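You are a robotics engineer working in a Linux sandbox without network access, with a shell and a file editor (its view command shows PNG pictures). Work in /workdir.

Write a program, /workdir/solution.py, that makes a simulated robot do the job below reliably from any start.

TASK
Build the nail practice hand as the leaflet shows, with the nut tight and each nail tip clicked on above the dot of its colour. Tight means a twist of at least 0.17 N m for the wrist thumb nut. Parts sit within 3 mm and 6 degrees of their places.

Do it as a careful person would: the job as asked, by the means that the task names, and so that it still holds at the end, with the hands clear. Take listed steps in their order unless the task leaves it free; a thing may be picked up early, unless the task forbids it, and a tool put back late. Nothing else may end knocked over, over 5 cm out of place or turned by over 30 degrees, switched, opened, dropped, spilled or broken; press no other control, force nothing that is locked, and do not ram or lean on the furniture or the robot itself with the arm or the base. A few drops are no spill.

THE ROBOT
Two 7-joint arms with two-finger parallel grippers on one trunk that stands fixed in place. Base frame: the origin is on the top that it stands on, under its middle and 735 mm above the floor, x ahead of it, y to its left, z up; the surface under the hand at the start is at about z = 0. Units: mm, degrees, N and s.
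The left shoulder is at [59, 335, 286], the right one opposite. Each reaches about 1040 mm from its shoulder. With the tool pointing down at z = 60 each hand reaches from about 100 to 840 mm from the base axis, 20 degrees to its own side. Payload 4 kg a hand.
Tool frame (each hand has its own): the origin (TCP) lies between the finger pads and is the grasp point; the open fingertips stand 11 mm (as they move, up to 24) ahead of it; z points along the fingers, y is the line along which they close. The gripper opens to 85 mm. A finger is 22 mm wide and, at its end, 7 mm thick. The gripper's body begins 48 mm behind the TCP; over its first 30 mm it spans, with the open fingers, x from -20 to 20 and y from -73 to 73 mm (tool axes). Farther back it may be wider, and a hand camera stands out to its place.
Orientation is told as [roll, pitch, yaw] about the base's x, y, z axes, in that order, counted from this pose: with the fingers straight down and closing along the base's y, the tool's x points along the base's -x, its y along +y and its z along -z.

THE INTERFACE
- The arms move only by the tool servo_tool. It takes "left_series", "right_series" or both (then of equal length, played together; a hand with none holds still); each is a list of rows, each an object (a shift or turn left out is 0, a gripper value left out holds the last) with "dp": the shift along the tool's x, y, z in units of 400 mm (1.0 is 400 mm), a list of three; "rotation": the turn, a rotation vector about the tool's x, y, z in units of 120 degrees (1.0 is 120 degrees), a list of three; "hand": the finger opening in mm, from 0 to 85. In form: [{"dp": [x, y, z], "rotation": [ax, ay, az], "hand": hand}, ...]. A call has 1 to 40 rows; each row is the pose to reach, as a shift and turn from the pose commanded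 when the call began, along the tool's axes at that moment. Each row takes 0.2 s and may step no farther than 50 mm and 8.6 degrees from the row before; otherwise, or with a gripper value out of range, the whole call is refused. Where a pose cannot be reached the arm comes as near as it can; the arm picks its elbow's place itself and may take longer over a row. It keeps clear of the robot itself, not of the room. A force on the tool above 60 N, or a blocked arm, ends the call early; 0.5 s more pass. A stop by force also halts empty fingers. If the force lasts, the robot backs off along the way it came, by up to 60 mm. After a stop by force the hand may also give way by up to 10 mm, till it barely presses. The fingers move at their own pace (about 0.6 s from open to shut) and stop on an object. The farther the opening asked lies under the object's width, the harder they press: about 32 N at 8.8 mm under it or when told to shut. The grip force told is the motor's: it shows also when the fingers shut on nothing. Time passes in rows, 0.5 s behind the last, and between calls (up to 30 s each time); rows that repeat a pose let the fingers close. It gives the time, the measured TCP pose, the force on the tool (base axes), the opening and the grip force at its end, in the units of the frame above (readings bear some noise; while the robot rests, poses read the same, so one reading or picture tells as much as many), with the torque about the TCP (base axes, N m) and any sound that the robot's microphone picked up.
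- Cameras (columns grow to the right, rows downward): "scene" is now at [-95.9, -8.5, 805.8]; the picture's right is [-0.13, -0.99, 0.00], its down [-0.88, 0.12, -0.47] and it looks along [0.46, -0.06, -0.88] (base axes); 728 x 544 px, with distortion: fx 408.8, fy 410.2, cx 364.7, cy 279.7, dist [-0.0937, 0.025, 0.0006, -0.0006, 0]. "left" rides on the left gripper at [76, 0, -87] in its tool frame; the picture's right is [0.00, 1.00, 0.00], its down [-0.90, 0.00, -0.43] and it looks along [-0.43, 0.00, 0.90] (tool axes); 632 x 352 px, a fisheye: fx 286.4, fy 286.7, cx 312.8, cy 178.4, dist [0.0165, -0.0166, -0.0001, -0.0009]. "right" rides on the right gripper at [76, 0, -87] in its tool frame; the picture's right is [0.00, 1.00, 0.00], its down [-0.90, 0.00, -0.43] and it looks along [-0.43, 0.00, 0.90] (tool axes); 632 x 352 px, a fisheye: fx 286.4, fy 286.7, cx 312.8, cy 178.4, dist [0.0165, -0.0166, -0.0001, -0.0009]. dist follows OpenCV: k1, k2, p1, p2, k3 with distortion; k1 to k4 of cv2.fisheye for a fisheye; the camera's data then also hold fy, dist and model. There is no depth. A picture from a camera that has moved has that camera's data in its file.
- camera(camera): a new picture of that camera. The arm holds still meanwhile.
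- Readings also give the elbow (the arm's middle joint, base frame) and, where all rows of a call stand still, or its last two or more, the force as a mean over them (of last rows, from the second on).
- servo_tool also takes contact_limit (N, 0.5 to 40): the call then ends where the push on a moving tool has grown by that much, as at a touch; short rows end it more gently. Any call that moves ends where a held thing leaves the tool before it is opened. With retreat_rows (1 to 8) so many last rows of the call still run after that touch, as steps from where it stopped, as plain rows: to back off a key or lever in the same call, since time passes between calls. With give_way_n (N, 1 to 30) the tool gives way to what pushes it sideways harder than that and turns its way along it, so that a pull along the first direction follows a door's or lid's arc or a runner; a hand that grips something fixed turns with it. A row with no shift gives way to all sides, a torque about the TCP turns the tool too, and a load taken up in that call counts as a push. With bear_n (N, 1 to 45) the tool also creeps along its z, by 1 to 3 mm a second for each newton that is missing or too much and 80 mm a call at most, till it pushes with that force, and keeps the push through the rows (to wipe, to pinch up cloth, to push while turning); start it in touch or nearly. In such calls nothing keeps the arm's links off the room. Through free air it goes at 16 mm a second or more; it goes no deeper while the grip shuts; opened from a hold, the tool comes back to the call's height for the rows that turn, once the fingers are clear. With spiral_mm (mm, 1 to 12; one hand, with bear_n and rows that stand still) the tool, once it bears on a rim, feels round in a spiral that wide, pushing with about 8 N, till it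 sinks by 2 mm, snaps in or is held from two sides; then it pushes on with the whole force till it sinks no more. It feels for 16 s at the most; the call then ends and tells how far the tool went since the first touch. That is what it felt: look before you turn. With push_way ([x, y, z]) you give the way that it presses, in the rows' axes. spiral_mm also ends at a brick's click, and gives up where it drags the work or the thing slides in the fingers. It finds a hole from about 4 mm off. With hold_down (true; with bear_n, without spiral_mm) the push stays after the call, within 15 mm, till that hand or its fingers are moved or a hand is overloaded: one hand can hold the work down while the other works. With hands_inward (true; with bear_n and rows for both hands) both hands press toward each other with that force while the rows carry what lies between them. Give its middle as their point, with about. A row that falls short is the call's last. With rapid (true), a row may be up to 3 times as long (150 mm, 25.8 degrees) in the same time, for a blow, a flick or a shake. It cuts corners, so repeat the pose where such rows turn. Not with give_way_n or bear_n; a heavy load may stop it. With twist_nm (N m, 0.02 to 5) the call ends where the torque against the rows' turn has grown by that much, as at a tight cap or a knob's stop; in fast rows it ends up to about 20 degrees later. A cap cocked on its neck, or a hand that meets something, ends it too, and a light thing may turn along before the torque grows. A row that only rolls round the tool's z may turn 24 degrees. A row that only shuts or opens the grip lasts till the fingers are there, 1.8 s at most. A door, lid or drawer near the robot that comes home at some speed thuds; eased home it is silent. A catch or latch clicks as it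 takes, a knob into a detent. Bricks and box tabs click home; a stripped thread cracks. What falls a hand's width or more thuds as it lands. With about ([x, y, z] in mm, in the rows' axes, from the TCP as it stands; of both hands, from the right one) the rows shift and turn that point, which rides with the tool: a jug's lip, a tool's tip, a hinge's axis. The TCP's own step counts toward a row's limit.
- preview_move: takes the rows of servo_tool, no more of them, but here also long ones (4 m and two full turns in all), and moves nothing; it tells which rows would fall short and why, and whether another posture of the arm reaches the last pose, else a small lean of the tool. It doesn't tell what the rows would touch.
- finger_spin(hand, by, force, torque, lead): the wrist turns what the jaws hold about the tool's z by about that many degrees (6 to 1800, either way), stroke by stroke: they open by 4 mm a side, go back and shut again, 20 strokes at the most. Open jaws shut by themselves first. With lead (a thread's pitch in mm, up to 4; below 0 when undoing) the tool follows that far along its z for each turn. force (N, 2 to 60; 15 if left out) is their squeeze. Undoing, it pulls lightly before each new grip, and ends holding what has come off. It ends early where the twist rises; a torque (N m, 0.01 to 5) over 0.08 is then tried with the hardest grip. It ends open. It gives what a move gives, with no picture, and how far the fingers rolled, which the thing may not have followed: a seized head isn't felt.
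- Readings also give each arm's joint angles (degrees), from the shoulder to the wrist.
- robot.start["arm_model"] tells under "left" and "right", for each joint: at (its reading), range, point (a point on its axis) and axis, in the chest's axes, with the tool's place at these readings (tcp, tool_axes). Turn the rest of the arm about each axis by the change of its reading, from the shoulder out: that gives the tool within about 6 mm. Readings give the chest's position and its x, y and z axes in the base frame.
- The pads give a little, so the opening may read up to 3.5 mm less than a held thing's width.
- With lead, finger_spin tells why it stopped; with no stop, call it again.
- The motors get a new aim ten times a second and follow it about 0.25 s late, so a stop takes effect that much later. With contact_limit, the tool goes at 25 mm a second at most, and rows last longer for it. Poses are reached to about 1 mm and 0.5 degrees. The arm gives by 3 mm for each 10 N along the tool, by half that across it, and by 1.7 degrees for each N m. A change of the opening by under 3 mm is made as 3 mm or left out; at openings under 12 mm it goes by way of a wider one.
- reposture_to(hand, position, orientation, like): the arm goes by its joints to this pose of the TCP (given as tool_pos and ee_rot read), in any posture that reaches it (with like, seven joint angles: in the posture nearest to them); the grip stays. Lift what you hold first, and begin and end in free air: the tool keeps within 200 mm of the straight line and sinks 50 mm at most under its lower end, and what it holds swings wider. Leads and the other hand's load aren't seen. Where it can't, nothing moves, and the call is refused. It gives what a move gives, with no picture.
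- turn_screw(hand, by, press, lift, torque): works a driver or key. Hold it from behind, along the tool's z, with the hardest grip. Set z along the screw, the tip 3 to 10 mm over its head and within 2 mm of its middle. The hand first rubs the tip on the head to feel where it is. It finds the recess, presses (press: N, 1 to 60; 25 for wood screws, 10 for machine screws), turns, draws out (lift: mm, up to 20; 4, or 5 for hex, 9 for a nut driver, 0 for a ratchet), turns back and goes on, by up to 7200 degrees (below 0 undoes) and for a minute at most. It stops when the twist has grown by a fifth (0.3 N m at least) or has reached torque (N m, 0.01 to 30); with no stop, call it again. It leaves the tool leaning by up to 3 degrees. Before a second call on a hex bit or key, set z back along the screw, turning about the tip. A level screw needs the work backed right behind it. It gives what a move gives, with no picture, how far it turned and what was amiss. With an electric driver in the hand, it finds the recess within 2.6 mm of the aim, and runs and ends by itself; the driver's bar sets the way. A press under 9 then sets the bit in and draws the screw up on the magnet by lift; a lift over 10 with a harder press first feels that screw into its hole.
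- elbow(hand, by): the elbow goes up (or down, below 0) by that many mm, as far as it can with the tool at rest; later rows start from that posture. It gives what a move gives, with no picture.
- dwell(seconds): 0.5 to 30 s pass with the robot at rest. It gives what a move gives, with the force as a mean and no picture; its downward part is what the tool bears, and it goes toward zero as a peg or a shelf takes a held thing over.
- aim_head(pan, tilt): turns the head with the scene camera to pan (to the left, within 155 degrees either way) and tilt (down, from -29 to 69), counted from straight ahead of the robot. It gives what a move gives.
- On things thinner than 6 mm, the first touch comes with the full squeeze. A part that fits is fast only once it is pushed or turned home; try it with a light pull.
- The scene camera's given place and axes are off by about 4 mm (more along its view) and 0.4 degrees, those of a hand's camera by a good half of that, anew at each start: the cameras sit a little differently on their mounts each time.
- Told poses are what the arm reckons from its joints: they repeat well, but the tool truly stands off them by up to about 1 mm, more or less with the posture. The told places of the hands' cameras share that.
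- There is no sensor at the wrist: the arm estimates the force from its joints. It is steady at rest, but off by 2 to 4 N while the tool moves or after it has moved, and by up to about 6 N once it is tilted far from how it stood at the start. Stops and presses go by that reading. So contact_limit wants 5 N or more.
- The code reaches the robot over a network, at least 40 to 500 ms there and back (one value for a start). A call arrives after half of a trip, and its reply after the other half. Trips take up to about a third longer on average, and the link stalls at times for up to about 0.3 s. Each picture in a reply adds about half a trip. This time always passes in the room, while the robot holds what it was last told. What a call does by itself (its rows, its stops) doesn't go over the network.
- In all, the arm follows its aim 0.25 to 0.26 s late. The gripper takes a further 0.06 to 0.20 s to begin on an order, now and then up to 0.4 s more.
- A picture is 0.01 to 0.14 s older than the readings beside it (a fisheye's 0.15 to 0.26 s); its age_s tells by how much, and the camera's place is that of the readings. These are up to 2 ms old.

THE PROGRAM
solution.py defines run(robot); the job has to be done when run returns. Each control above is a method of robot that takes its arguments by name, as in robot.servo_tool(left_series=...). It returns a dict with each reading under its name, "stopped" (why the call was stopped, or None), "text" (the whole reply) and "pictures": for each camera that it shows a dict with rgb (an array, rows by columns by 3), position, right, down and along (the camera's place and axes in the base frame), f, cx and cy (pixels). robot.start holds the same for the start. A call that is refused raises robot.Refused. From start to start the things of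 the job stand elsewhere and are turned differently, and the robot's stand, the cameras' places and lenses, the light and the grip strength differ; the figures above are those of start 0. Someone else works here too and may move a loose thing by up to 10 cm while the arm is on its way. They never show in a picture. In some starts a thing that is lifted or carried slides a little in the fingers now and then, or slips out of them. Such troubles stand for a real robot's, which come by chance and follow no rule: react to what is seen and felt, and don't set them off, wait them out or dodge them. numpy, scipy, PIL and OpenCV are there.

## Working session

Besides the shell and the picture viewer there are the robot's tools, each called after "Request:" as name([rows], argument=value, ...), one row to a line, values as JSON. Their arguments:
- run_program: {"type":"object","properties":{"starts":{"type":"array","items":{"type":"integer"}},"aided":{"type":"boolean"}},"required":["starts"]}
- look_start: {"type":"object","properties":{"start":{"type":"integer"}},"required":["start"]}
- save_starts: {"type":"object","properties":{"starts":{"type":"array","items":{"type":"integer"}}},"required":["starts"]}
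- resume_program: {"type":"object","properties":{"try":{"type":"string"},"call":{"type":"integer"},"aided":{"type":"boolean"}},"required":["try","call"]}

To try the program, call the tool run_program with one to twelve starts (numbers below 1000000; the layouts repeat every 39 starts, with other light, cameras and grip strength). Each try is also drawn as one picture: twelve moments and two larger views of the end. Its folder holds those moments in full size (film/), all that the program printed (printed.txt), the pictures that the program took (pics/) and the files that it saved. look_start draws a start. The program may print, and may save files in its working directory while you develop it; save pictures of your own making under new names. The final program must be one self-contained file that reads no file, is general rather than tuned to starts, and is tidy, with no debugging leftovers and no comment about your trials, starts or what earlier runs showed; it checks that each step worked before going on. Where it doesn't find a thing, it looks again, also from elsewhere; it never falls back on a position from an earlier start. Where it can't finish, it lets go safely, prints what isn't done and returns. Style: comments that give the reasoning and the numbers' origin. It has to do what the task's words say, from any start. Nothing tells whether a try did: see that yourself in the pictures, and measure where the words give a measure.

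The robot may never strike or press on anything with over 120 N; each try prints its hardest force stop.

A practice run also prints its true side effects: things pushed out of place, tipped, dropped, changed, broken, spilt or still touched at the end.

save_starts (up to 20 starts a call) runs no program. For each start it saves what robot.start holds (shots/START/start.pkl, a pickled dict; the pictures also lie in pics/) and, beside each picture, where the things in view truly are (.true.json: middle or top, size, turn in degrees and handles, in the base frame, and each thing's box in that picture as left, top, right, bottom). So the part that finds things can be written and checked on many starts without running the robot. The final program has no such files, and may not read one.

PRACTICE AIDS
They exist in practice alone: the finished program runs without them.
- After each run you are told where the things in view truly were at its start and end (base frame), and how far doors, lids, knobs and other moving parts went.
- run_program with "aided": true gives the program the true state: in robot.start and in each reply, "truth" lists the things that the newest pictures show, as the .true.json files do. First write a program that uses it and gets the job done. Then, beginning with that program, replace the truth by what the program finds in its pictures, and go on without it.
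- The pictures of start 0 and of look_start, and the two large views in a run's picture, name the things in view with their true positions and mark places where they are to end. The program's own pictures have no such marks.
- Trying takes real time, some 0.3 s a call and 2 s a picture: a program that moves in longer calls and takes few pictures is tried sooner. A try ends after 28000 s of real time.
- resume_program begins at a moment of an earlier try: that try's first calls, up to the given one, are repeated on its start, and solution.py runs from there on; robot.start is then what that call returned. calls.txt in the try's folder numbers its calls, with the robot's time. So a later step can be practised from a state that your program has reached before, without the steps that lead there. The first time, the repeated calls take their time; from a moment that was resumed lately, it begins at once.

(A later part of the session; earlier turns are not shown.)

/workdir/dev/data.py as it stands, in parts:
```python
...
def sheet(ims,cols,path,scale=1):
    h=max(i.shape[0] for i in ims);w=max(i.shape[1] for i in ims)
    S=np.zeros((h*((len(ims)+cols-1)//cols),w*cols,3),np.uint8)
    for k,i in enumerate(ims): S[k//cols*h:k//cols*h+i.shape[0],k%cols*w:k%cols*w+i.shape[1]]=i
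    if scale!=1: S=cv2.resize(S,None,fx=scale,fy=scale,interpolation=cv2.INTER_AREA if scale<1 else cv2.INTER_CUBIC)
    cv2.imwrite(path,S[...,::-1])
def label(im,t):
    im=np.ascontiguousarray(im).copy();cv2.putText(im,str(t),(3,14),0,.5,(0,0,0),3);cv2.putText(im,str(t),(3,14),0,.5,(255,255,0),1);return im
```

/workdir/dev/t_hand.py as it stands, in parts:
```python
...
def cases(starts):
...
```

```bash
cd /workdir && cat src/70_skills.py; cat dev/x3.py; cat dev/wrap.py
```

```text
# --------------------------------------------------------------------------
# Handling the loose parts
# --------------------------------------------------------------------------
HOVER = 40.0  # over a hold: the pads clear the parts, and the camera still sees them large
STIFF_ALONG, STIFF_ACROSS = 3.3, 6.7  # N a millimetre, of the arm along and across the tool


def locate(cell, part, hold, opening):
    """Measure a loose part closely, and end hovering over the hold."""
    if not hold.arm.calibrated:
        cell.calibrate(hold.arm)
    pictures = cell.two_views(hold.arm, (part.pose * hold.tool).raised(HOVER), part.pose.out(points_of(part.kind)), opening)
    return remeasure(cell, part, pictures)


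def remeasure(cell, part, pictures):
    ground = flat(*part.pose.p[:2], cell.ground(part.pose.p), part.pose.yaw)
    size = np.ptp(points_of(part.kind)[:, 0])
    rough = cell.measure(pictures, part.kind, ground, level_spread(6, turn=12), reach=3 + size / 12, but=part)
    found = cell.measure(pictures, part.kind, flat(*rough.pose.p[:2], ground.p[2], rough.pose.yaw),
                         level_spread(3, height=1.0), reach=3, but=part)
    print("located", part.kind, show(found.pose), f"{found.match:.2f} {found.seen:.2f} {found.scatter:.2f}", tru(part.kind, part.pose.p))  # DEV
    if found.match < 0.5:
        raise Trouble(f"the {part.kind} is not where it was")
    part.pose = flat(*found.pose.p, found.pose.yaw)


def lower(arm, goal, limit=8.0):
    """Go down to the goal till something is met. Gives the height left to go."""
    if arm.aim.p[2] - goal.p[2] > 22:
        arm.line(goal.raised(16), contact_limit=limit + 6, step=20.0)
    if arm.pose.p[2] - goal.p[2] < 22:
        arm.line(goal, step=4.0, rest=1, contact_limit=limit)
    return arm.pose.p[2] - goal.p[2]


def withdraw(arm, height=HOVER):
    arm.line(arm.pose.raised(height), rest=1, step=15.0)


def pick(cell, part, hold):
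    """Take a part in one hand, and measure how it sits there."""
    arm = hold.arm

    def widest_play():
        return next((play for play in (14, 10, 6) if jaw_gap(cell, part, part.pose * hold.tool, hold.width, play) > 1.5), 6)

    locate(cell, part, hold, min(hold.width + widest_play(), WIDE_OPEN))
    arm.set_jaws(min(hold.width + widest_play(), WIDE_OPEN))
    tool = part.pose * hold.tool
    if lower(arm, tool) > 1.5:
        raise Trouble(f"the jaws don't get down beside the {part.kind}")
    print("  at grip", tool.step_to(arm.pose), arm.force)  # DEV
    arm.follow([arm.aim] * 3, opening=max(hold.width - 15, 0), pressing=True)
    if abs(arm.opening - hold.width) > 2.5:
        raise Trouble(f"the jaws closed to {arm.opening} mm on the {part.kind}")
    # Closing shifts and turns the part only toward the middle between the jaws.
    found = cell.measure([cell.photo(arm)], part.kind, part.pose, [0.5, 2, 0.05, 0.05, 0.05, 4], reach=3, but=part,
                         axes=turn_z(arm.pose.yaw))
    print("  gripped", arm.opening, arm.reading("gripper_force"), part.pose.step_to(found.pose), f"{found.match:.2f}")  # DEV
    cell.loose.remove(part)
    arm.held, arm.grip, part.pose = part, arm.opening, arm.pose.inverse() * found.pose
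    arm.line(arm.aim.raised(HOVER), step=12.0)
    arm.check_grip()


def in_hand(cell, arm, picture):
    """Measure the held part anew. It may have slid along the pads, or swung between them."""
    part, solids = arm.held, SHAPES[arm.held.kind]
    picture, guess, axes = picture.without(solids), arm.pose * part.pose, turn_z(arm.pose.yaw)
    found = fit([picture], solids, guess, [0.4, 0.6, 0.2, 0.5, 1.0, 1.0], reach=2, axes=axes)
    slid = fit([picture], solids, guess, [5, 1, 2, 1, 8, 2], reach=8, axes=axes)
    slid = fit([picture], solids, slid.pose, [2, 1, 1, 1, 4, 1], reach=2.5, axes=axes)
    for f in (found, slid): d = guess.step_to(f.pose); print("  in hand", d[:3] @ axes, d[3:] @ axes, f"{f.match:.2f} {f.seen:.2f} {f.scatter:.2f}", show(f.pose), tru(part.kind, guess.p))  # DEV
    if slid.match > found.match + 0.12:
        found = slid
    part.pose = arm.pose.inverse() * found.pose
    return found


def let_go(arm, play=8.0):
    """Open the jaws a little; gives the part, with its pose in the base frame."""
    part, tool = arm.held, arm.pose
    arm.follow([tool] * 3, opening=min(arm.grip + play, WIDE_OPEN), pressing=True)
    arm.held, part.pose = None, tool * part.pose
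    return part


def put_down(cell, arm, pose):
    cell.go(arm, pose.raised(HOVER) * arm.held.pose.inverse())
    in_hand(cell, arm, cell.photo(arm))
    lower(arm, pose.raised(-1.5) * arm.held.pose.inverse(), limit=6.0)
    part = let_go(arm, 10.0)
    part.pose = flat(*part.pose.p[:2], pose.p[2], part.pose.yaw)
    cell.loose.append(part)
    withdraw(arm)


def press_on(arm, tool, depth=2.5):
    """Set the jaws' ends on a top and lean on it lightly. Gives how much higher than expected it was met."""
    lower(arm, tool.raised(-6), limit=5.0)
    met = arm.pose.p[2] - tool.p[2]
    arm.line(arm.aim.raised(-depth), pressing=True, rest=2)
    return met


def slide(cell, errand, hold, steps):
    """Slide a part by pressing on it: the pads hold on it better than it does on the ground."""
    part, arm = errand.part, hold.arm
    locate(cell, part, hold, hold.width)
    start = part.pose
    free = arm.force
    met = press_on(arm, start * hold.tool)
    print("  pressed", round(met, 1), arm.force - free)  # DEV
    if abs(met) > 3.5:
        raise Trouble(f"the top of the {part.kind} is not at its height")
    pressed = start.inverse() * arm.aim
    goal = flat(*steps[-1].p[:2], start.p[2], steps[-1].yaw)
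    arm.follow([pose * pressed for pose in between(start, goal, 6.0, 3.5, most=38) + [goal] * 2], pressing=True)
    print("  slid", start.step_to(goal), arm.force - free)  # DEV
    part.pose = goal
    withdraw(arm)
    remeasure(cell, part, [cell.photo(arm)])


# --------------------------------------------------------------------------
# Putting the parts on
# --------------------------------------------------------------------------
def sight_seat(cell, arm, hover, seat, base, focus):
    """Where the seat truly is; `base` is the built part that carries it, None for the rest's own pins."""
    pictures = cell.two_views(arm, hover, (cell.rest * seat).out(focus))
    before = cell.rest
    rest = cell.check_rest(pictures)
    print("  rest", show(rest.pose), f"{rest.match:.2f} {rest.seen:.2f}", tru("practice hand rest", before.p))  # DEV
    if np.linalg.norm(cell.rest.p - before.p) > 12 or abs(wrap(cell.rest.yaw - before.yaw)) > 5:
        raise Trouble("the rest has been moved")
    if base is None:
        return rest.pose * seat, pictures[-1]
    # On their pins and in their cradles the parts have about a millimetre of play.
    found = cell.measure(pictures, base.kind, rest.pose * base.pose, level_spread(1.0, turn=1.0), reach=2.5, but=base)
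    print("  base", base.kind, (rest.pose * base.pose).step_to(found.pose), f"{found.match:.2f} {found.seen:.2f}")  # DEV
    return found.pose * base.pose.inverse() * seat, pictures[-1]


def hover_over(cell, arm, seat):
    target = cell.rest * seat
    return target.raised(CARRY_HEIGHT - target.p[2]) * arm.held.pose.inverse()


def tries_round(radius):
    """Sideways offsets to try in turn when a part misses its peg."""
    return [np.zeros(3)] * 2 + [radius * ring * toward(angle + 45 * ring) for ring in (1, 2) for angle in (45, 225, 135, 315)]


def mount(cell, arm, seat, base, focus, depth):
    """Lower the held part onto pins or a peg that enter it by `depth`."""
    for offset in tries_round(1.1):
        target, picture = sight_seat(cell, arm, hover_over(cell, arm, seat), seat, base, focus)
        arm.check_grip()
        in_hand(cell, arm, picture)
        tool = target.shifted(offset) * arm.held.pose.inverse()
        arm.line(tool.raised(depth + 4), rest=1)
        free = arm.force
        short = lower(arm, tool.raised(-2.5)) - 2.5
        print("  down", round(short, 1), tool.step_to(arm.pose), arm.force - free, arm.reading("ft_torque"))  # DEV
        if short < 1.8:
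            break
        arm.line(arm.aim.raised(depth + 6))
    else:
        raise Trouble(f"the {arm.held.kind} doesn't go on")


def leave_built(cell, arm, seat):
    part = let_go(arm, 7.0)
    part.pose = seat
    cell.built.append(part)
    withdraw(arm)
    picture = cell.photo(arm)
    found = cell.measure([picture], part.kind, cell.rest * seat, level_spread(2, height=1.0, turn=3), reach=3, but=part)
    print("  left", part.kind, (cell.rest * seat).step_to(found.pose), f"{found.match:.2f} {found.seen:.2f}", tru(part.kind, found.pose.p), "wanted", show(cell.rest * seat))  # DEV
    return part


class Clamp:
    """The back between both hands. `frame` is the pose that they are told to hold it at."""

    def __init__(self, cell, part, holds):
        self.cell, self.part, self.holds, self.frame = cell, part, holds, part.pose
        self.arms = [hold.arm for hold in holds]
        middles = [hold.tool.out((0, 0, fingertip_reach(hold.width))) * (1, 1, 0) for hold in holds]
        inward = (middles[1] - middles[0]) / np.linalg.norm(middles[1] - middles[0])
        self.inward, self.gap = [inward, -inward], 7.0

    def tools(self, frame, gap):
        return [frame * hold.tool.shifted(-gap * way) for hold, way in zip(self.holds, self.inward)]

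    def move(self, frame, gap=None, step=12.0, **options):
        frames = between(self.frame, frame, step, 3.0)
        gaps = np.linspace(self.gap, self.gap if gap is None else gap, len(frames) + 1)[1:]
        rows = [self.tools(*pair) for pair in zip(frames, gaps)]
        self.frame, self.gap = frame, gaps[-1]
        for k in range(0, len(rows), 30):
            piece = rows[k:k + 30] + rows[k:k + 30][-1:] * 3
            series = {f"{arm.side}_series": arm.rows(poses) for arm, poses in zip(self.arms, zip(*piece))}
            stopped = self.cell.call("servo_tool", **series, **options)["stopped"]
            for arm, tool in zip(self.arms, piece[-1]):
                arm.aim = arm.pose if stopped else tool
            if stopped:
                raise Trouble(f"the hands were stopped round the back: {stopped}")
        print("  clamp", show(frame), round(self.gap, 1), *[(arm.aim.step_to(arm.pose), arm.force) for arm in self.arms])  # DEV

    def squeeze(self):
        return np.mean([-(arm.force - free) @ (self.frame.R @ way) for arm, free, way in zip(self.arms, self.free, self.inward)])

    def take(self):
        (lead, mate), cell, part = self.arms, self.cell, self.part
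        locate(cell, part, self.holds[0], CLAMP_OPENING)
        self.frame = part.pose.raised(HOVER)
        near, far = self.tools(self.frame, self.gap)
        lead.line(near)
        mate.travel(self.tools(self.frame.raised(25), 30.0)[1], CLAMP_OPENING)
        mate.line(far)
        self.move(part.pose.raised(14))
        self.move(part.pose, step=4.0, contact_limit=10)
        self.free = [arm.force for arm in self.arms]
        self.move(self.frame, gap=0.0)
        for _ in range(4):
            missing = 20.0 - self.squeeze()
            print("  squeeze", round(self.squeeze(), 1))  # DEV
            if missing < 4:
                break
            self.move(self.frame, gap=self.gap - max(missing / STIFF_ACROSS, 1.2))
        found = cell.measure([cell.photo(lead)], "back", part.pose, level_spread(2, height=0.05, turn=3), reach=4, but=part)
        print("  clamped", part.pose.step_to(found.pose), f"{found.match:.2f} {found.seen:.2f}")  # DEV
        cell.loose.remove(part)
        lead.held, part.pose = part, lead.pose.inverse() * found.pose

    def sight(self):
        """The back's true pose now."""
        lead = self.arms[0]
        picture = self.cell.photo(lead)
        found = fit([picture.without(SHAPES["back"])], SHAPES["back"], lead.pose * self.part.pose, [1, 1, 1, 1, 1, 1], reach=4)
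        print("  back", (lead.pose * self.part.pose).step_to(found.pose), f"{found.match:.2f} {found.seen:.2f} squeeze {self.squeeze():.0f}", show(found.pose), tru("back", found.pose.p))  # DEV
        return found, picture


def mount_back(cell, part, holds, seat):
    lead, clamp = holds[0].arm, Clamp(cell, part, holds)
    if not lead.calibrated:
        cell.calibrate(lead)
    hover = carry_poses(part.pose, cell.rest * seat)[-1] * holds[0].tool
    target = sight_seat(cell, lead, hover, seat, None, np.c_[PIN_HOLES, (0, 0)])[0]
    clamp.take()
    path = carry_poses(clamp.frame, target)
    clamp.move(path[0])
    clamp.sight()
    clamp.move(path[-1])
    for height in (CARRY_HEIGHT - 4, STUD_TOP - 7, GUIDE_TOP - 5):
        found, picture = clamp.sight()
        clamp.move(target.raised(height - target.p[2]) * found.pose.inverse() * clamp.frame, step=3.0)
    clamp.sight()
    clamp.move(clamp.frame, gap=7.0)
    lead.held, part.pose = None, seat
    cell.built.append(part)
    clamp.move(clamp.frame.raised(60))
    cell.photo(lead); print("  left", tru("back", target.p), show(target))  # DEV
def show(p): return f'{p.p.round(1)} yaw {p.yaw:.1f} tilt {p.tilt:.1f}'
def tru(kind,near):
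    c=[t for t in REC.truth or [] if KIND.get(t['name'],t['name'])==kind]
    if not c: return ''
    t=min(c,key=lambda t:np.linalg.norm(np.array(t['centre'])-near));return f"T{[int(v) for v in t['centre'][:2]]} z{t['foot_top_z'][0]:.0f} yaw {t['yaw']:.0f} tilt {t['tilt']}"
def resurvey(cell):
    for arm in cell.arms: arm.park()
    r=cell.robot.camera(camera='scene');T=list(r['truth'])
    if cell.rest is None: T+=cell.robot.start['truth']
    first=lambda n:[tpose(t) for t in T if t['name']==n][0]
    cell.rest=first('practice hand rest')
    if cell.leaflet is None:
        cell.leaflet=first('practice hand leaflet');cell.trays=find_trays(Picture(r['pictures']['scene']),cell.rest)
    for tray,name in zip(cell.trays,('palm parts tray','finger parts tray')):
        if any(t['name']==name for t in T): tray.pose=first(name)
    seen=[]
    for t in T:
        if t['name'] in KIND and t['foot_top_z'][0]<13 and all(np.linalg.norm(p.pose.p-tpose(t).p)>3 for p in seen): seen.append(Part(KIND[t['name']],tpose(t)))
    cell.loose=seen+[p for p in cell.loose if not any(q.kind==p.kind for q in seen)]
    cell.mark_bounds()
def fetch(cell,kind,seat):
    for k in range(8):
        part=[p for p in cell.loose if p.kind==kind][0];E=Errand(cell,part,seat)
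        cost,holds=E.direct(part.pose,2.0)
        if holds: return part,holds
        H=usable(cell,part,part.pose,E.pinches,margin=2.0);so=H and E.stopover(H[:8])
        if so: print('STAGE',kind);pick(cell,part,so[0]);put_down(cell,so[0].arm,so[1]);continue
        goal=E.slide_goal();st=goal and E.stroke(goal)
        if not st: raise Trouble('stuck')
        print('SLIDE',kind,st[0].arm.side,heading_and_lean(part.pose*st[0].tool));slide(cell,E,*st)
    raise Trouble('too many rounds')
def tip_test(cell,arm,seat,base,k):
    target,picture=sight_seat(cell,arm,hover_over(cell,arm,seat),seat,base,np.zeros((1,3)));in_hand(cell,arm,picture)
    way=[(1,0),(-1,0),(0,1),(0,-1),(0,0)][k]
    for d in (2.5,2,1.5,1,.5,0,-.5,-1):
        tool=(target*flat(way[0]*d,way[1]*d,0,0 if k<4 else 4*d))*arm.held.pose.inverse()
        arm.line(tool.raised(7),rest=2);free=arm.force;e=tool.raised(7).step_to(arm.pose)
        arm.line(tool.raised(-2.5),step=2.0,rest=3,pressing=True);snap='snap' in cell.readings['text'];z=arm.pose.p[2]-tool.p[2];f=arm.force-free
        if not snap:
            arm.line(tool.raised(-5),step=2.0,rest=3,pressing=True);snap='snap' in cell.readings['text']
        print('  peck',way,d,'err',(e[:3]@target.R)[:2],f'z {z:.1f}',f@target.R,f'then z {arm.pose.p[2]-tool.p[2]:.1f}',(arm.force-free)@target.R,'SNAP' if snap else '')
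        if snap: return
def step(cell,kind,seat,base,focus,depth,k=0):
    for attempt in range(3):
        try:
            print('==',kind,len(REC.log));part,holds=fetch(cell,kind,seat);arm=holds[0].arm
            print(' holds',[(h.arm.side,np.round(heading_and_lean(part.pose*h.tool))) for h in holds])
            if kind=='back': mount_back(cell,part,holds,seat);return part
            pick(cell,part,holds[0])
            if kind=='nut':
                top=seat.raised(STUD_TOP-seat.p[2])
                target,picture=sight_seat(cell,arm,hover_over(cell,arm,seat),top,None,np.zeros((1,3)));in_hand(cell,arm,picture);print(' nut in tool',arm.held.pose.p)
                tool=target*arm.held.pose.inverse();arm.line(tool.raised(4),rest=1);free=arm.force
                print(' nut down',lower(arm,tool.raised(-14),6)-14,arm.force-free);cell.photo(arm);print(tru('nut',target.p),len(REC.log))
                for j in range(4):
                    r=arm.command('finger_spin',by=1800,force=20,torque=0.22,lead=1.0);cell.photo(arm);print(arm.pose.p,arm.force-free,tru('nut',target.p),tru('practice hand rest',target.p))
                    if 'twist' in r['text'] or 'tight' in r['text']: break
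            elif 'tip' in kind: tip_test(cell,arm,seat,base,k)
            else: mount(cell,arm,seat,base,np.array(focus,float).reshape(-1,3),depth)
            return leave_built(cell,arm,seat)
        except Trouble as t:
            print('TROUBLE',t)
            if kind=='back' and attempt: raise
            for arm in cell.arms:
                if arm.held and arm.opening>arm.grip-3 and kind!='back':
                    put_down(cell,arm,min(Errand(cell,arm.held,seat).spots(),key=lambda p:arm.discomfort((p*arm.held.pose.inverse()))-cell.gap(p.out(footprint(kind)))*3+np.linalg.norm(p.p-arm.pose.p)/100))
                elif arm.held: arm.held=None
                elif arm.pose.p[2]<100: arm.set_jaws(min(arm.opening+6,85));withdraw(arm)
            resurvey(cell)
def run(robot):
    cell=Cell(robot);resurvey(cell)
    palm=step(cell,'palm',PALM_ON_REST,None,np.c_[PIN_HOLES,[0,0]],STUD_TOP-REST_TOP)
    fingers={}
    for k in (4,1,0,3,2):
        kind,peg,direction,dot=DIGITS[k]
        fingers[k]=step(cell,kind,PALM_ON_REST*flat(*peg,LEDGE,direction)*flat(*-ring_of(kind)),palm,[ring_of(kind),tenon_of(kind)],PEG_TOP-LEDGE)
    step(cell,'back',PALM_ON_REST.raised(BLOCK_TOP),None,None,0)
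    step(cell,'nut',PALM_ON_REST*flat(*PIN_HOLES[1],BLOCK_TOP+BACK_TOP),None,None,0)
    for k,c in enumerate(('red','white','pink','purple','teal')):
        f=fingers[k]
        if f: step(cell,c+' tip',f.pose*flat(0,tenon_of(f.kind)[1]-SOCKET,NAIL_BED),f,None,0,k)
    for arm in cell.arms: arm.park()


# ---- dev wrapper: records every call ----
import pickle as _pk, time as _tm, traceback as _tb
KIND={'palm piece':'palm','hand back piece':'back','wrist thumb nut':'nut','practice thumb':'thumb','practice finger':'finger','practice long finger':'long finger','practice little finger':'little finger',**{c+' nail tip':c+' tip' for c in('red','pink','purple','teal','white')}}
def tpose(t): return flat(t['centre'][0],t['centre'][1],t['foot_top_z'][0],t['yaw'])
class _Rec:
    def __init__(s,robot):
        s.r=robot;s.start=robot.start;s.Refused=robot.Refused;s.log=[];s.truth=robot.start.get('truth');s.keep('start',{},robot.start)
    def keep(s,name,kw,r):
        r=dict(r)
        if r.get('pictures'): r['pictures']={c:{**{k:v for k,v in P.items() if k!='rgb'},'png':cv2.imencode('.png',P['rgb'])[1]} for c,P in r['pictures'].items()}
        if r.get('truth'): s.truth=r['truth']
        s.log.append((name,kw,r))
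    def __getattr__(s,name):
        def f(**kw):
            try: r=getattr(s.r,name)(**kw)
            except s.Refused as e:
                s.log.append((name,kw,{'refused':str(e)}));print('REFUSED',name,e);raise
            s.keep(name,kw,r)
            extra=[l for l in r['text'].split('\n') if not l.startswith(('t:','left_','right_','chest','head pan','truth','left joints allow','right joints allow'))]
            if extra and name!='camera': print(f'  [{len(s.log)-1}]',name,' / '.join(extra)[:400])
            return r
        return f
_run=run
def run(robot):
    global REC
    REC=rec=_Rec(robot);t0=_tm.time();np.set_printoptions(precision=1,suppress=True,linewidth=160)
    try: _run(rec)
    except Exception: print(_tb.format_exc())
    finally:
        print('calls',len(rec.log),'real',round(_tm.time()-t0),'cpu',round(_tm.process_time()),'t',[r['t'] for _,_,r in rec.log if 't' in r][-1]);_pk.dump(rec.log,open('log.pkl','wb'))
```

```bash
cd /workdir; cat dev/t_hand.py dev/data.py dev/lib.py dev/t_tip.py dev/t_scene.py; ls runs shots
```

```text
from lay import *
KIND.update({'practice finger0':'finger','practice finger1':'finger'})
def cases(starts):
  for s in starts:
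    L=load(RUNS[s]);cell=layout(s)
    for i,e in enumerate(L):
        if e['cam']=='scene': continue
        p=pic(e,s)
        if p.camera.p[2]<175 and e['tag'] not in('survey','rest'): continue
        W=e['world'];cell.rest=tpose(W['practice hand rest'])
        p.blinds.append((cell.leaflet,SHAPES['leaflet']))
        yield s,i,e,p,cell,{n:t for n,t in W.items() if n in KIND}
def compare(found,W,vis):
    out=[];left=list(found);ok=0
    for n,t in W.items():
        T=tpose(t);m=[f for f in left if np.linalg.norm((f[1].pose.p-T.p)[:2])<15]
        if not m:
            if vis(KIND[n],T): out.append((f'MISS {KIND[n]}',T.p))
            continue
        k,f=m[0];left.remove(m[0])
        if k!=KIND[n]: out.append((f'{KIND[n]} AS {k} {f.match:.2f}',T.p))
        elif k!='nut' and abs(wrap(f.pose.yaw-T.yaw))>15 and not(k in TIPS and abs(wrap(f.pose.yaw-T.yaw))>165): out.append((f'{k} yaw {wrap(f.pose.yaw-T.yaw):.0f} {f.match:.2f}',T.p))
        else: ok+=1
    return ok,out+[(f'FALSE {k} {f.match:.2f}',f.pose.p) for k,f in left]
if __name__=='__main__':
  ims=[];tot=0
  for s,i,e,p,cell,W in cases(map(int,sys.argv[2:])):
    t0=time.time();F=find_parts(p,cell.ground,cell.rest)
    ok,bad=compare(F,W,lambda k,T:in_good_view(p,T.out(footprint(k))));tot+=ok
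    for b,q in bad: ims.append(label(crop(p,q,60,200),f'{s}.{i} {b}'))
    if bad: print(s,i,e['tag'],ok,[f'{b} {p.scale_at(q):.1f}' for b,q in bad],f'{time.time()-t0:.0f}s',flush=True)
  print('ok',tot,'bad',len(ims))
  if ims: sheet(ims[:48],8,sys.argv[1])
import pickle,glob,cv2,numpy as np
def load(path):
    L=pickle.load(open(path,'rb'))
    for e in L:
        e['P']['rgb']=cv2.imdecode(e['P']['png'],1)
    return L
RUNS={int(p.split('start')[1].split('/')[0]):p for p in sorted(glob.glob('/workdir/runs/00[8]_start*/log.pkl')+glob.glob('/workdir/runs/010_start*/log.pkl'))}
def sheet(ims,cols,path,scale=1):
    h=max(i.shape[0] for i in ims);w=max(i.shape[1] for i in ims)
    S=np.zeros((h*((len(ims)+cols-1)//cols),w*cols,3),np.uint8)
    for k,i in enumerate(ims): S[k//cols*h:k//cols*h+i.shape[0],k%cols*w:k%cols*w+i.shape[1]]=i
    if scale!=1: S=cv2.resize(S,None,fx=scale,fy=scale,interpolation=cv2.INTER_AREA if scale<1 else cv2.INTER_CUBIC)
    cv2.imwrite(path,S[...,::-1])
def label(im,t):
    im=np.ascontiguousarray(im).copy();cv2.putText(im,str(t),(3,14),0,.5,(0,0,0),3);cv2.putText(im,str(t),(3,14),0,.5,(255,255,0),1);return im
import sys,glob;sys.path.insert(0,'/workdir/dev')
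for _f in sorted(glob.glob('/workdir/src/[0-8]*.py')): exec(compile(open(_f).read(),_f,'exec'))
from data import *
import pickle,os
def tpose(t): return flat(t['centre'][0],t['centre'][1],t['foot_top_z'][0],t['yaw'])
def toolpose(e):
    s=e['cam'];r=e['read'];return Pose(r[s+'_tool_pos'],Rotation.from_euler('xyz',r[s+'_ee_rot'],degrees=True).as_matrix()@FINGERS_DOWN)
MOUNT=pickle.load(open('/workdir/tmp/mount.pkl','rb')) if os.path.exists('/workdir/tmp/mount.pkl') else {}
def pic(e,s=None):
    b=[] if e['cam']=='scene' else [(toolpose(e),jaw_solids(e['read'][e['cam']+'_opening']))]
    return Picture(e['P'],MOUNT.get((s,e['cam']),np.zeros(6)),b)
def crop(p,centre,half,zoom,edges=(),pose=None,pts=()):
    c=p.pixels(np.asarray(centre,float));h=half/p.scale_at(np.asarray(centre,float));z=zoom/(2*h)
    M=np.array([[z,0,zoom/2-z*c[0]],[0,z,zoom/2-z*c[1]]]);im=cv2.warpAffine(p.rgb,M,(zoom,zoom),flags=cv2.INTER_CUBIC).clip(0,255).astype(np.uint8)
    def dot(uv,col):
        for q in (uv*z+M[:,2]).reshape(-1,2): cv2.circle(im,tuple(int(v) for v in q*16),16,col,-1,cv2.LINE_AA,4)
    for e in edges:
        if e.picture is p:
            dot(p.pixels(pose.out(e.points)),(0,0,255));dot(e.found[e.weights>.3],(0,200,0))
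    for q in pts: dot(p.pixels(q),(255,0,255))
    return im
def loadlog(run):
    L=pickle.load(open(glob.glob(f'/workdir/runs/{run}*/log.pkl')[0],'rb'))
    for n,k,r in L:
        for P in (r.get('pictures') or {}).values(): P['rgb']=cv2.imdecode(P['png'],1)
    return L
def logpics(L,mounts=None):
    out=[];read=L[0][2]
    for i,(n,k,r) in enumerate(L):
        if 'left_tool_pos' in r: read=r
        if n=='camera' and 'pictures' in r:
            cam=k['camera'];e={'cam':cam,'read':read,'P':r['pictures'][cam]}
            b=[] if cam=='scene' else [(toolpose(e),jaw_solids(read[cam+'_opening']))]
            out.append((i,cam,Picture(e['P'],(mounts or {}).get(cam,np.zeros(6)),b),r.get('truth'),read))
    return out
from t_hand import *
R=[]
for tag,k,t,cam,read,P,m in pickle.load(open('tmp/tips.pkl','rb')):
    P['rgb']=cv2.imdecode(P['png'],1);p=pic({'cam':cam,'read':read,'P':P});p.remount(m);T=tpose(t)
    fs=[]
    for turn in (0,180):
        f=fit([p],SHAPES[k],T*flat(1.5,-1.5,0,turn+6),level_spread(6,turn=12),reach=4)
        fs.append(fit([p],SHAPES[k],flat(*f.pose.p[:2],T.p[2],f.pose.yaw),level_spread(3,height=1),reach=3))
    f=fs[0];R.append((tag,k,f.match,np.linalg.norm((f.pose.p-T.p)[:2]),wrap(f.pose.yaw-T.yaw),merit(fs[0])-merit(fs[1]),fs[1].scatter-fs[0].scatter,p.scale_at(T.p)))
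for k in TIPS:
    v=np.array([r[2:] for r in R if r[1]==k]);print(k,len(v),'match',np.percentile(v[:,0],[0,10,50]).round(2),'err',np.percentile(v[:,1],[50,90,100]).round(1),'yaw',np.percentile(np.abs(v[:,2]),[50,90,100]).round(1),'dir',np.percentile(v[:,3],[0,10,50]).round(2),'wrong',(v[:,3]<0).sum())
if len(sys.argv)>1:
  for r in R:
    if r[1]=='white tip' or r[5]<.03: print(r[0],r[1],np.round(r[2:],2))
from lay import *
def err(P,t,mod=360):
    if t is None: return None
    T=tpose(t);return f'{np.linalg.norm((P.p-T.p)[:2]):.0f}/{(P.yaw-T.yaw+mod/2)%mod-mod/2:.0f}'
def scene_cases(args):
  for a in args:
    s=int(a.rstrip('s'));T=things(s);W={}
    for t in T: W.setdefault(t['name'],t)
    if a.endswith('s') or s not in RUNS: yield a,Picture(Fake(s).start['pictures']['scene']),W,T
    else: yield a,pic(load(RUNS[s])[0]),W,T
if __name__=='__main__':
  for a,p,W,T in scene_cases(sys.argv[1:]):
    t0=time.time();lk,lp=find_leaflet(p);t1=time.time();p.blinds.append((lp if lk>.8 else tpose(W['practice hand leaflet']),SHAPES['leaflet']))
    r=find_rest(p,SHAPES['rest']);t2=time.time();tr=find_trays(p,r.pose);t3=time.time()
    print(a,f'leaf {lk:.2f}',err(lp,W['practice hand leaflet']),f'rest {r.match:.2f} {r.seen:.2f}',err(r.pose,W['practice hand rest']),'trays',[(err(t.pose,W.get(n),180),round(float(t.match),2),round(t.seen,2)) for t,n in zip(tr.values(),('palm parts tray','finger parts tray'))],np.diff([t0,t1,t2,t3]).round(1),flush=True)
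runs:
002_start1
004_start1
005_start1
006_start1
007_start0
007_start1
008_start0
008_start1
009_start1
010_start10
010_start11
010_start12
010_start13
010_start2
010_start3
010_start4
010_start5
010_start6
010_start7
010_start8
010_start9
011_start10
011_start5
012_start5
013_start10
014_start10
015_start10
016_start10
017_start10
017_start3
017_start6
017_start8

shots:
0
1
10
11
12
13
14
15
16
17
18
19
2
20
21
22
23
24
25
3
4
5
6
7
8
9
```

View /workdir/start0/pics/000_scene.png

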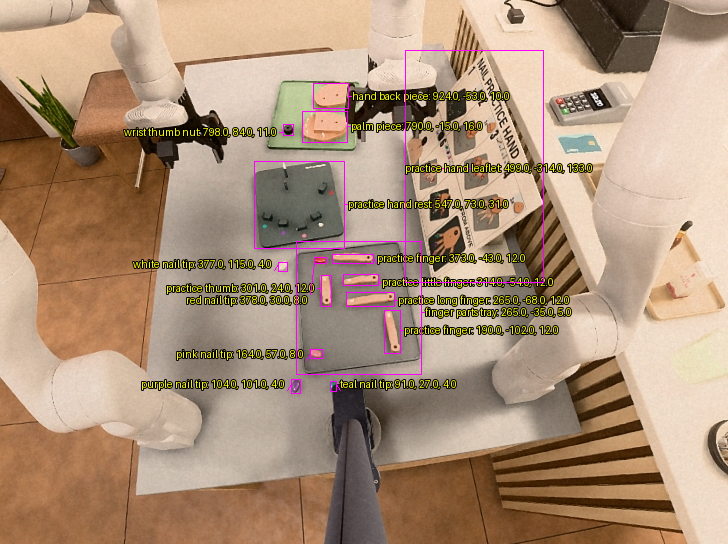

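```bash
cd /workdir && cat dev/lay.py; cat > dev/_a.py <<'E'
from t_hand import *
import collections
ims=[];C=collections.Counter()
for s,i,e,p,cell,W in cases(range(14)):
    C[s,e['tag']]+=1
    if e['tag']=='survey' and s in(0,1,3,5,8,12) and C[s,'survey']<=2: ims.append(label(e['P']['rgb'],f"{s}.{i} z{p.camera.p[2]:.0f}"))
print(C)
sheet(ims,3,'tmp/a.png')
E
python3 dev/_a.py
```

```text
from lib import *
import json,time
KIND={'palm piece':'palm','hand back piece':'back','wrist thumb nut':'nut','practice thumb':'thumb','practice finger':'finger','practice long finger':'long finger','practice little finger':'little finger',**{c+' nail tip':c+' tip' for c in('red','pink','purple','teal','white')}}
def things(n):
    T=[]
    for f in sorted(glob.glob(f'/workdir/shots/{n}/pics/*.true.json')):
        j=json.load(open(f))
        for t in (j if isinstance(j,list) else j['things']):
            if not any(t['name']==u['name'] and t['centre']==u['centre'] for u in T): T.append(t)
    if n in RUNS:
        for e in pickle.load(open(RUNS[n],'rb')):
            for t in e['truth']:
                if sum(u['name']==t['name'] for u in T)<(2 if t['name']=='practice finger' else 1) and not any(t['name']==u['name'] and np.linalg.norm(np.subtract(t['centre'],u['centre']))<20 for u in T): T.append(t)
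    return T
class Fake:
    def __init__(s,n): s.start=pickle.load(open(f'/workdir/shots/{n}/start.pkl','rb'))
def layout(n):
    cell=Cell(Fake(n));T=things(n);first=lambda k:[tpose(t) for t in T if t['name']==k][0]
    cell.leaflet=first('practice hand leaflet');cell.rest=first('practice hand rest')
    C=pickle.load(open('/workdir/tmp/trays.pkl','rb')) if os.path.exists('/workdir/tmp/trays.pkl') else {}
    if n not in C:
        C[n]=[(k,*t.pose.p[:2],t.pose.yaw) for k,t in find_trays(Picture(cell.robot.start['pictures']['scene']),cell.rest).items()];pickle.dump(C,open('/workdir/tmp/trays.pkl','wb'))
    cell.trays=[Part(k,flat(x,y,0,a)) for k,x,y,a in C[n]]
    for tray,name in zip(cell.trays,('palm parts tray','finger parts tray')):
        if any(t['name']==name for t in T): tray.pose=first(name);tray.true=True
    cell.loose=[Part(KIND[t['name']],tpose(t)) for t in T if t['name'] in KIND];cell.mark_bounds()
    return cell
def seats():
    out=[('palm',PALM_ON_REST)];F={}
    for k in (4,1,0,3,2):
        kind,peg,direction,dot=DIGITS[k];F[k]=PALM_ON_REST*flat(*peg,LEDGE,direction)*flat(*-ring_of(kind));out.append((kind,F[k]))
    out+=[('back',PALM_ON_REST.raised(BLOCK_TOP)),('nut',PALM_ON_REST*flat(*PIN_HOLES[1],BLOCK_TOP+BACK_TOP))]
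    return out+[(c+' tip',F[k]*flat(0,tenon_of(DIGITS[k][0])[1]-SOCKET,NAIL_BED)) for k,c in enumerate(('red','white','pink','purple','teal'))]
if __name__=='__main__':
  for n in range(26):
    cell=layout(n);msg=[];t0=time.time()
    for kind,seat in seats():
        c=[p for p in cell.loose if p.kind==kind]
        if not c: msg.append(kind+':?');cell.built.append(Part(kind,seat));continue
        part=c[0]
        if kind!='back':
            H=holds_at(cell,part,part.pose);D=holds_at(cell,part,cell.rest*seat,[h for h in H if h.grip.mounts and (kind!='nut' or abs(heading_and_lean(h.tool)[1])<1)])
            if not H: msg.append(f'{kind}:NONE{part.pose.p[:2].round()}')
            elif not D: msg.append(f'{kind}:stage')
            elif D[0].cost>9: msg.append(f'{kind}:{D[0].cost:.0f}')
        cell.loose.remove(part);part.pose=seat;cell.built.append(part)
    print(n,[(t.pose.p[:2].round().tolist(),round(t.pose.yaw),hasattr(t,'true')) for t in cell.trays[:1]],msg,round(time.time()-t0,1))
Counter({(0, 'rest'): 4, (1, 'rest'): 4, (2, 'rest'): 4, (3, 'rest'): 4, (4, 'rest'): 4, (5, 'rest'): 4, (6, 'rest'): 4, (7, 'rest'): 4, (8, 'rest'): 4, (9, 'rest'): 4, (10, 'rest'): 4, (11, 'rest'): 4, (12, 'rest'): 4, (13, 'rest'): 4, (0, 'survey'): 2, (1, 'survey'): 2, (2, 'survey'): 2, (3, 'survey'): 2, (4, 'survey'): 2, (5, 'survey'): 2, (6, 'survey'): 2, (7, 'survey'): 2, (8, 'survey'): 2, (9, 'survey'): 2, (10, 'survey'): 2, (11, 'survey'): 2, (12, 'survey'): 2, (13, 'survey'): 2, (2, 'hand back piece'): 1, (3, 'hand back piece'): 1, (3, 'teal nail tip'): 1, (4, 'teal nail tip'): 1, (6, 'hand back piece'): 1, (6, 'wrist thumb nut'): 1, (6, 'teal nail tip'): 1, (10, 'wrist thumb nut'): 1, (13, 'hand back piece'): 1, (13, 'teal nail tip'): 1})
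```

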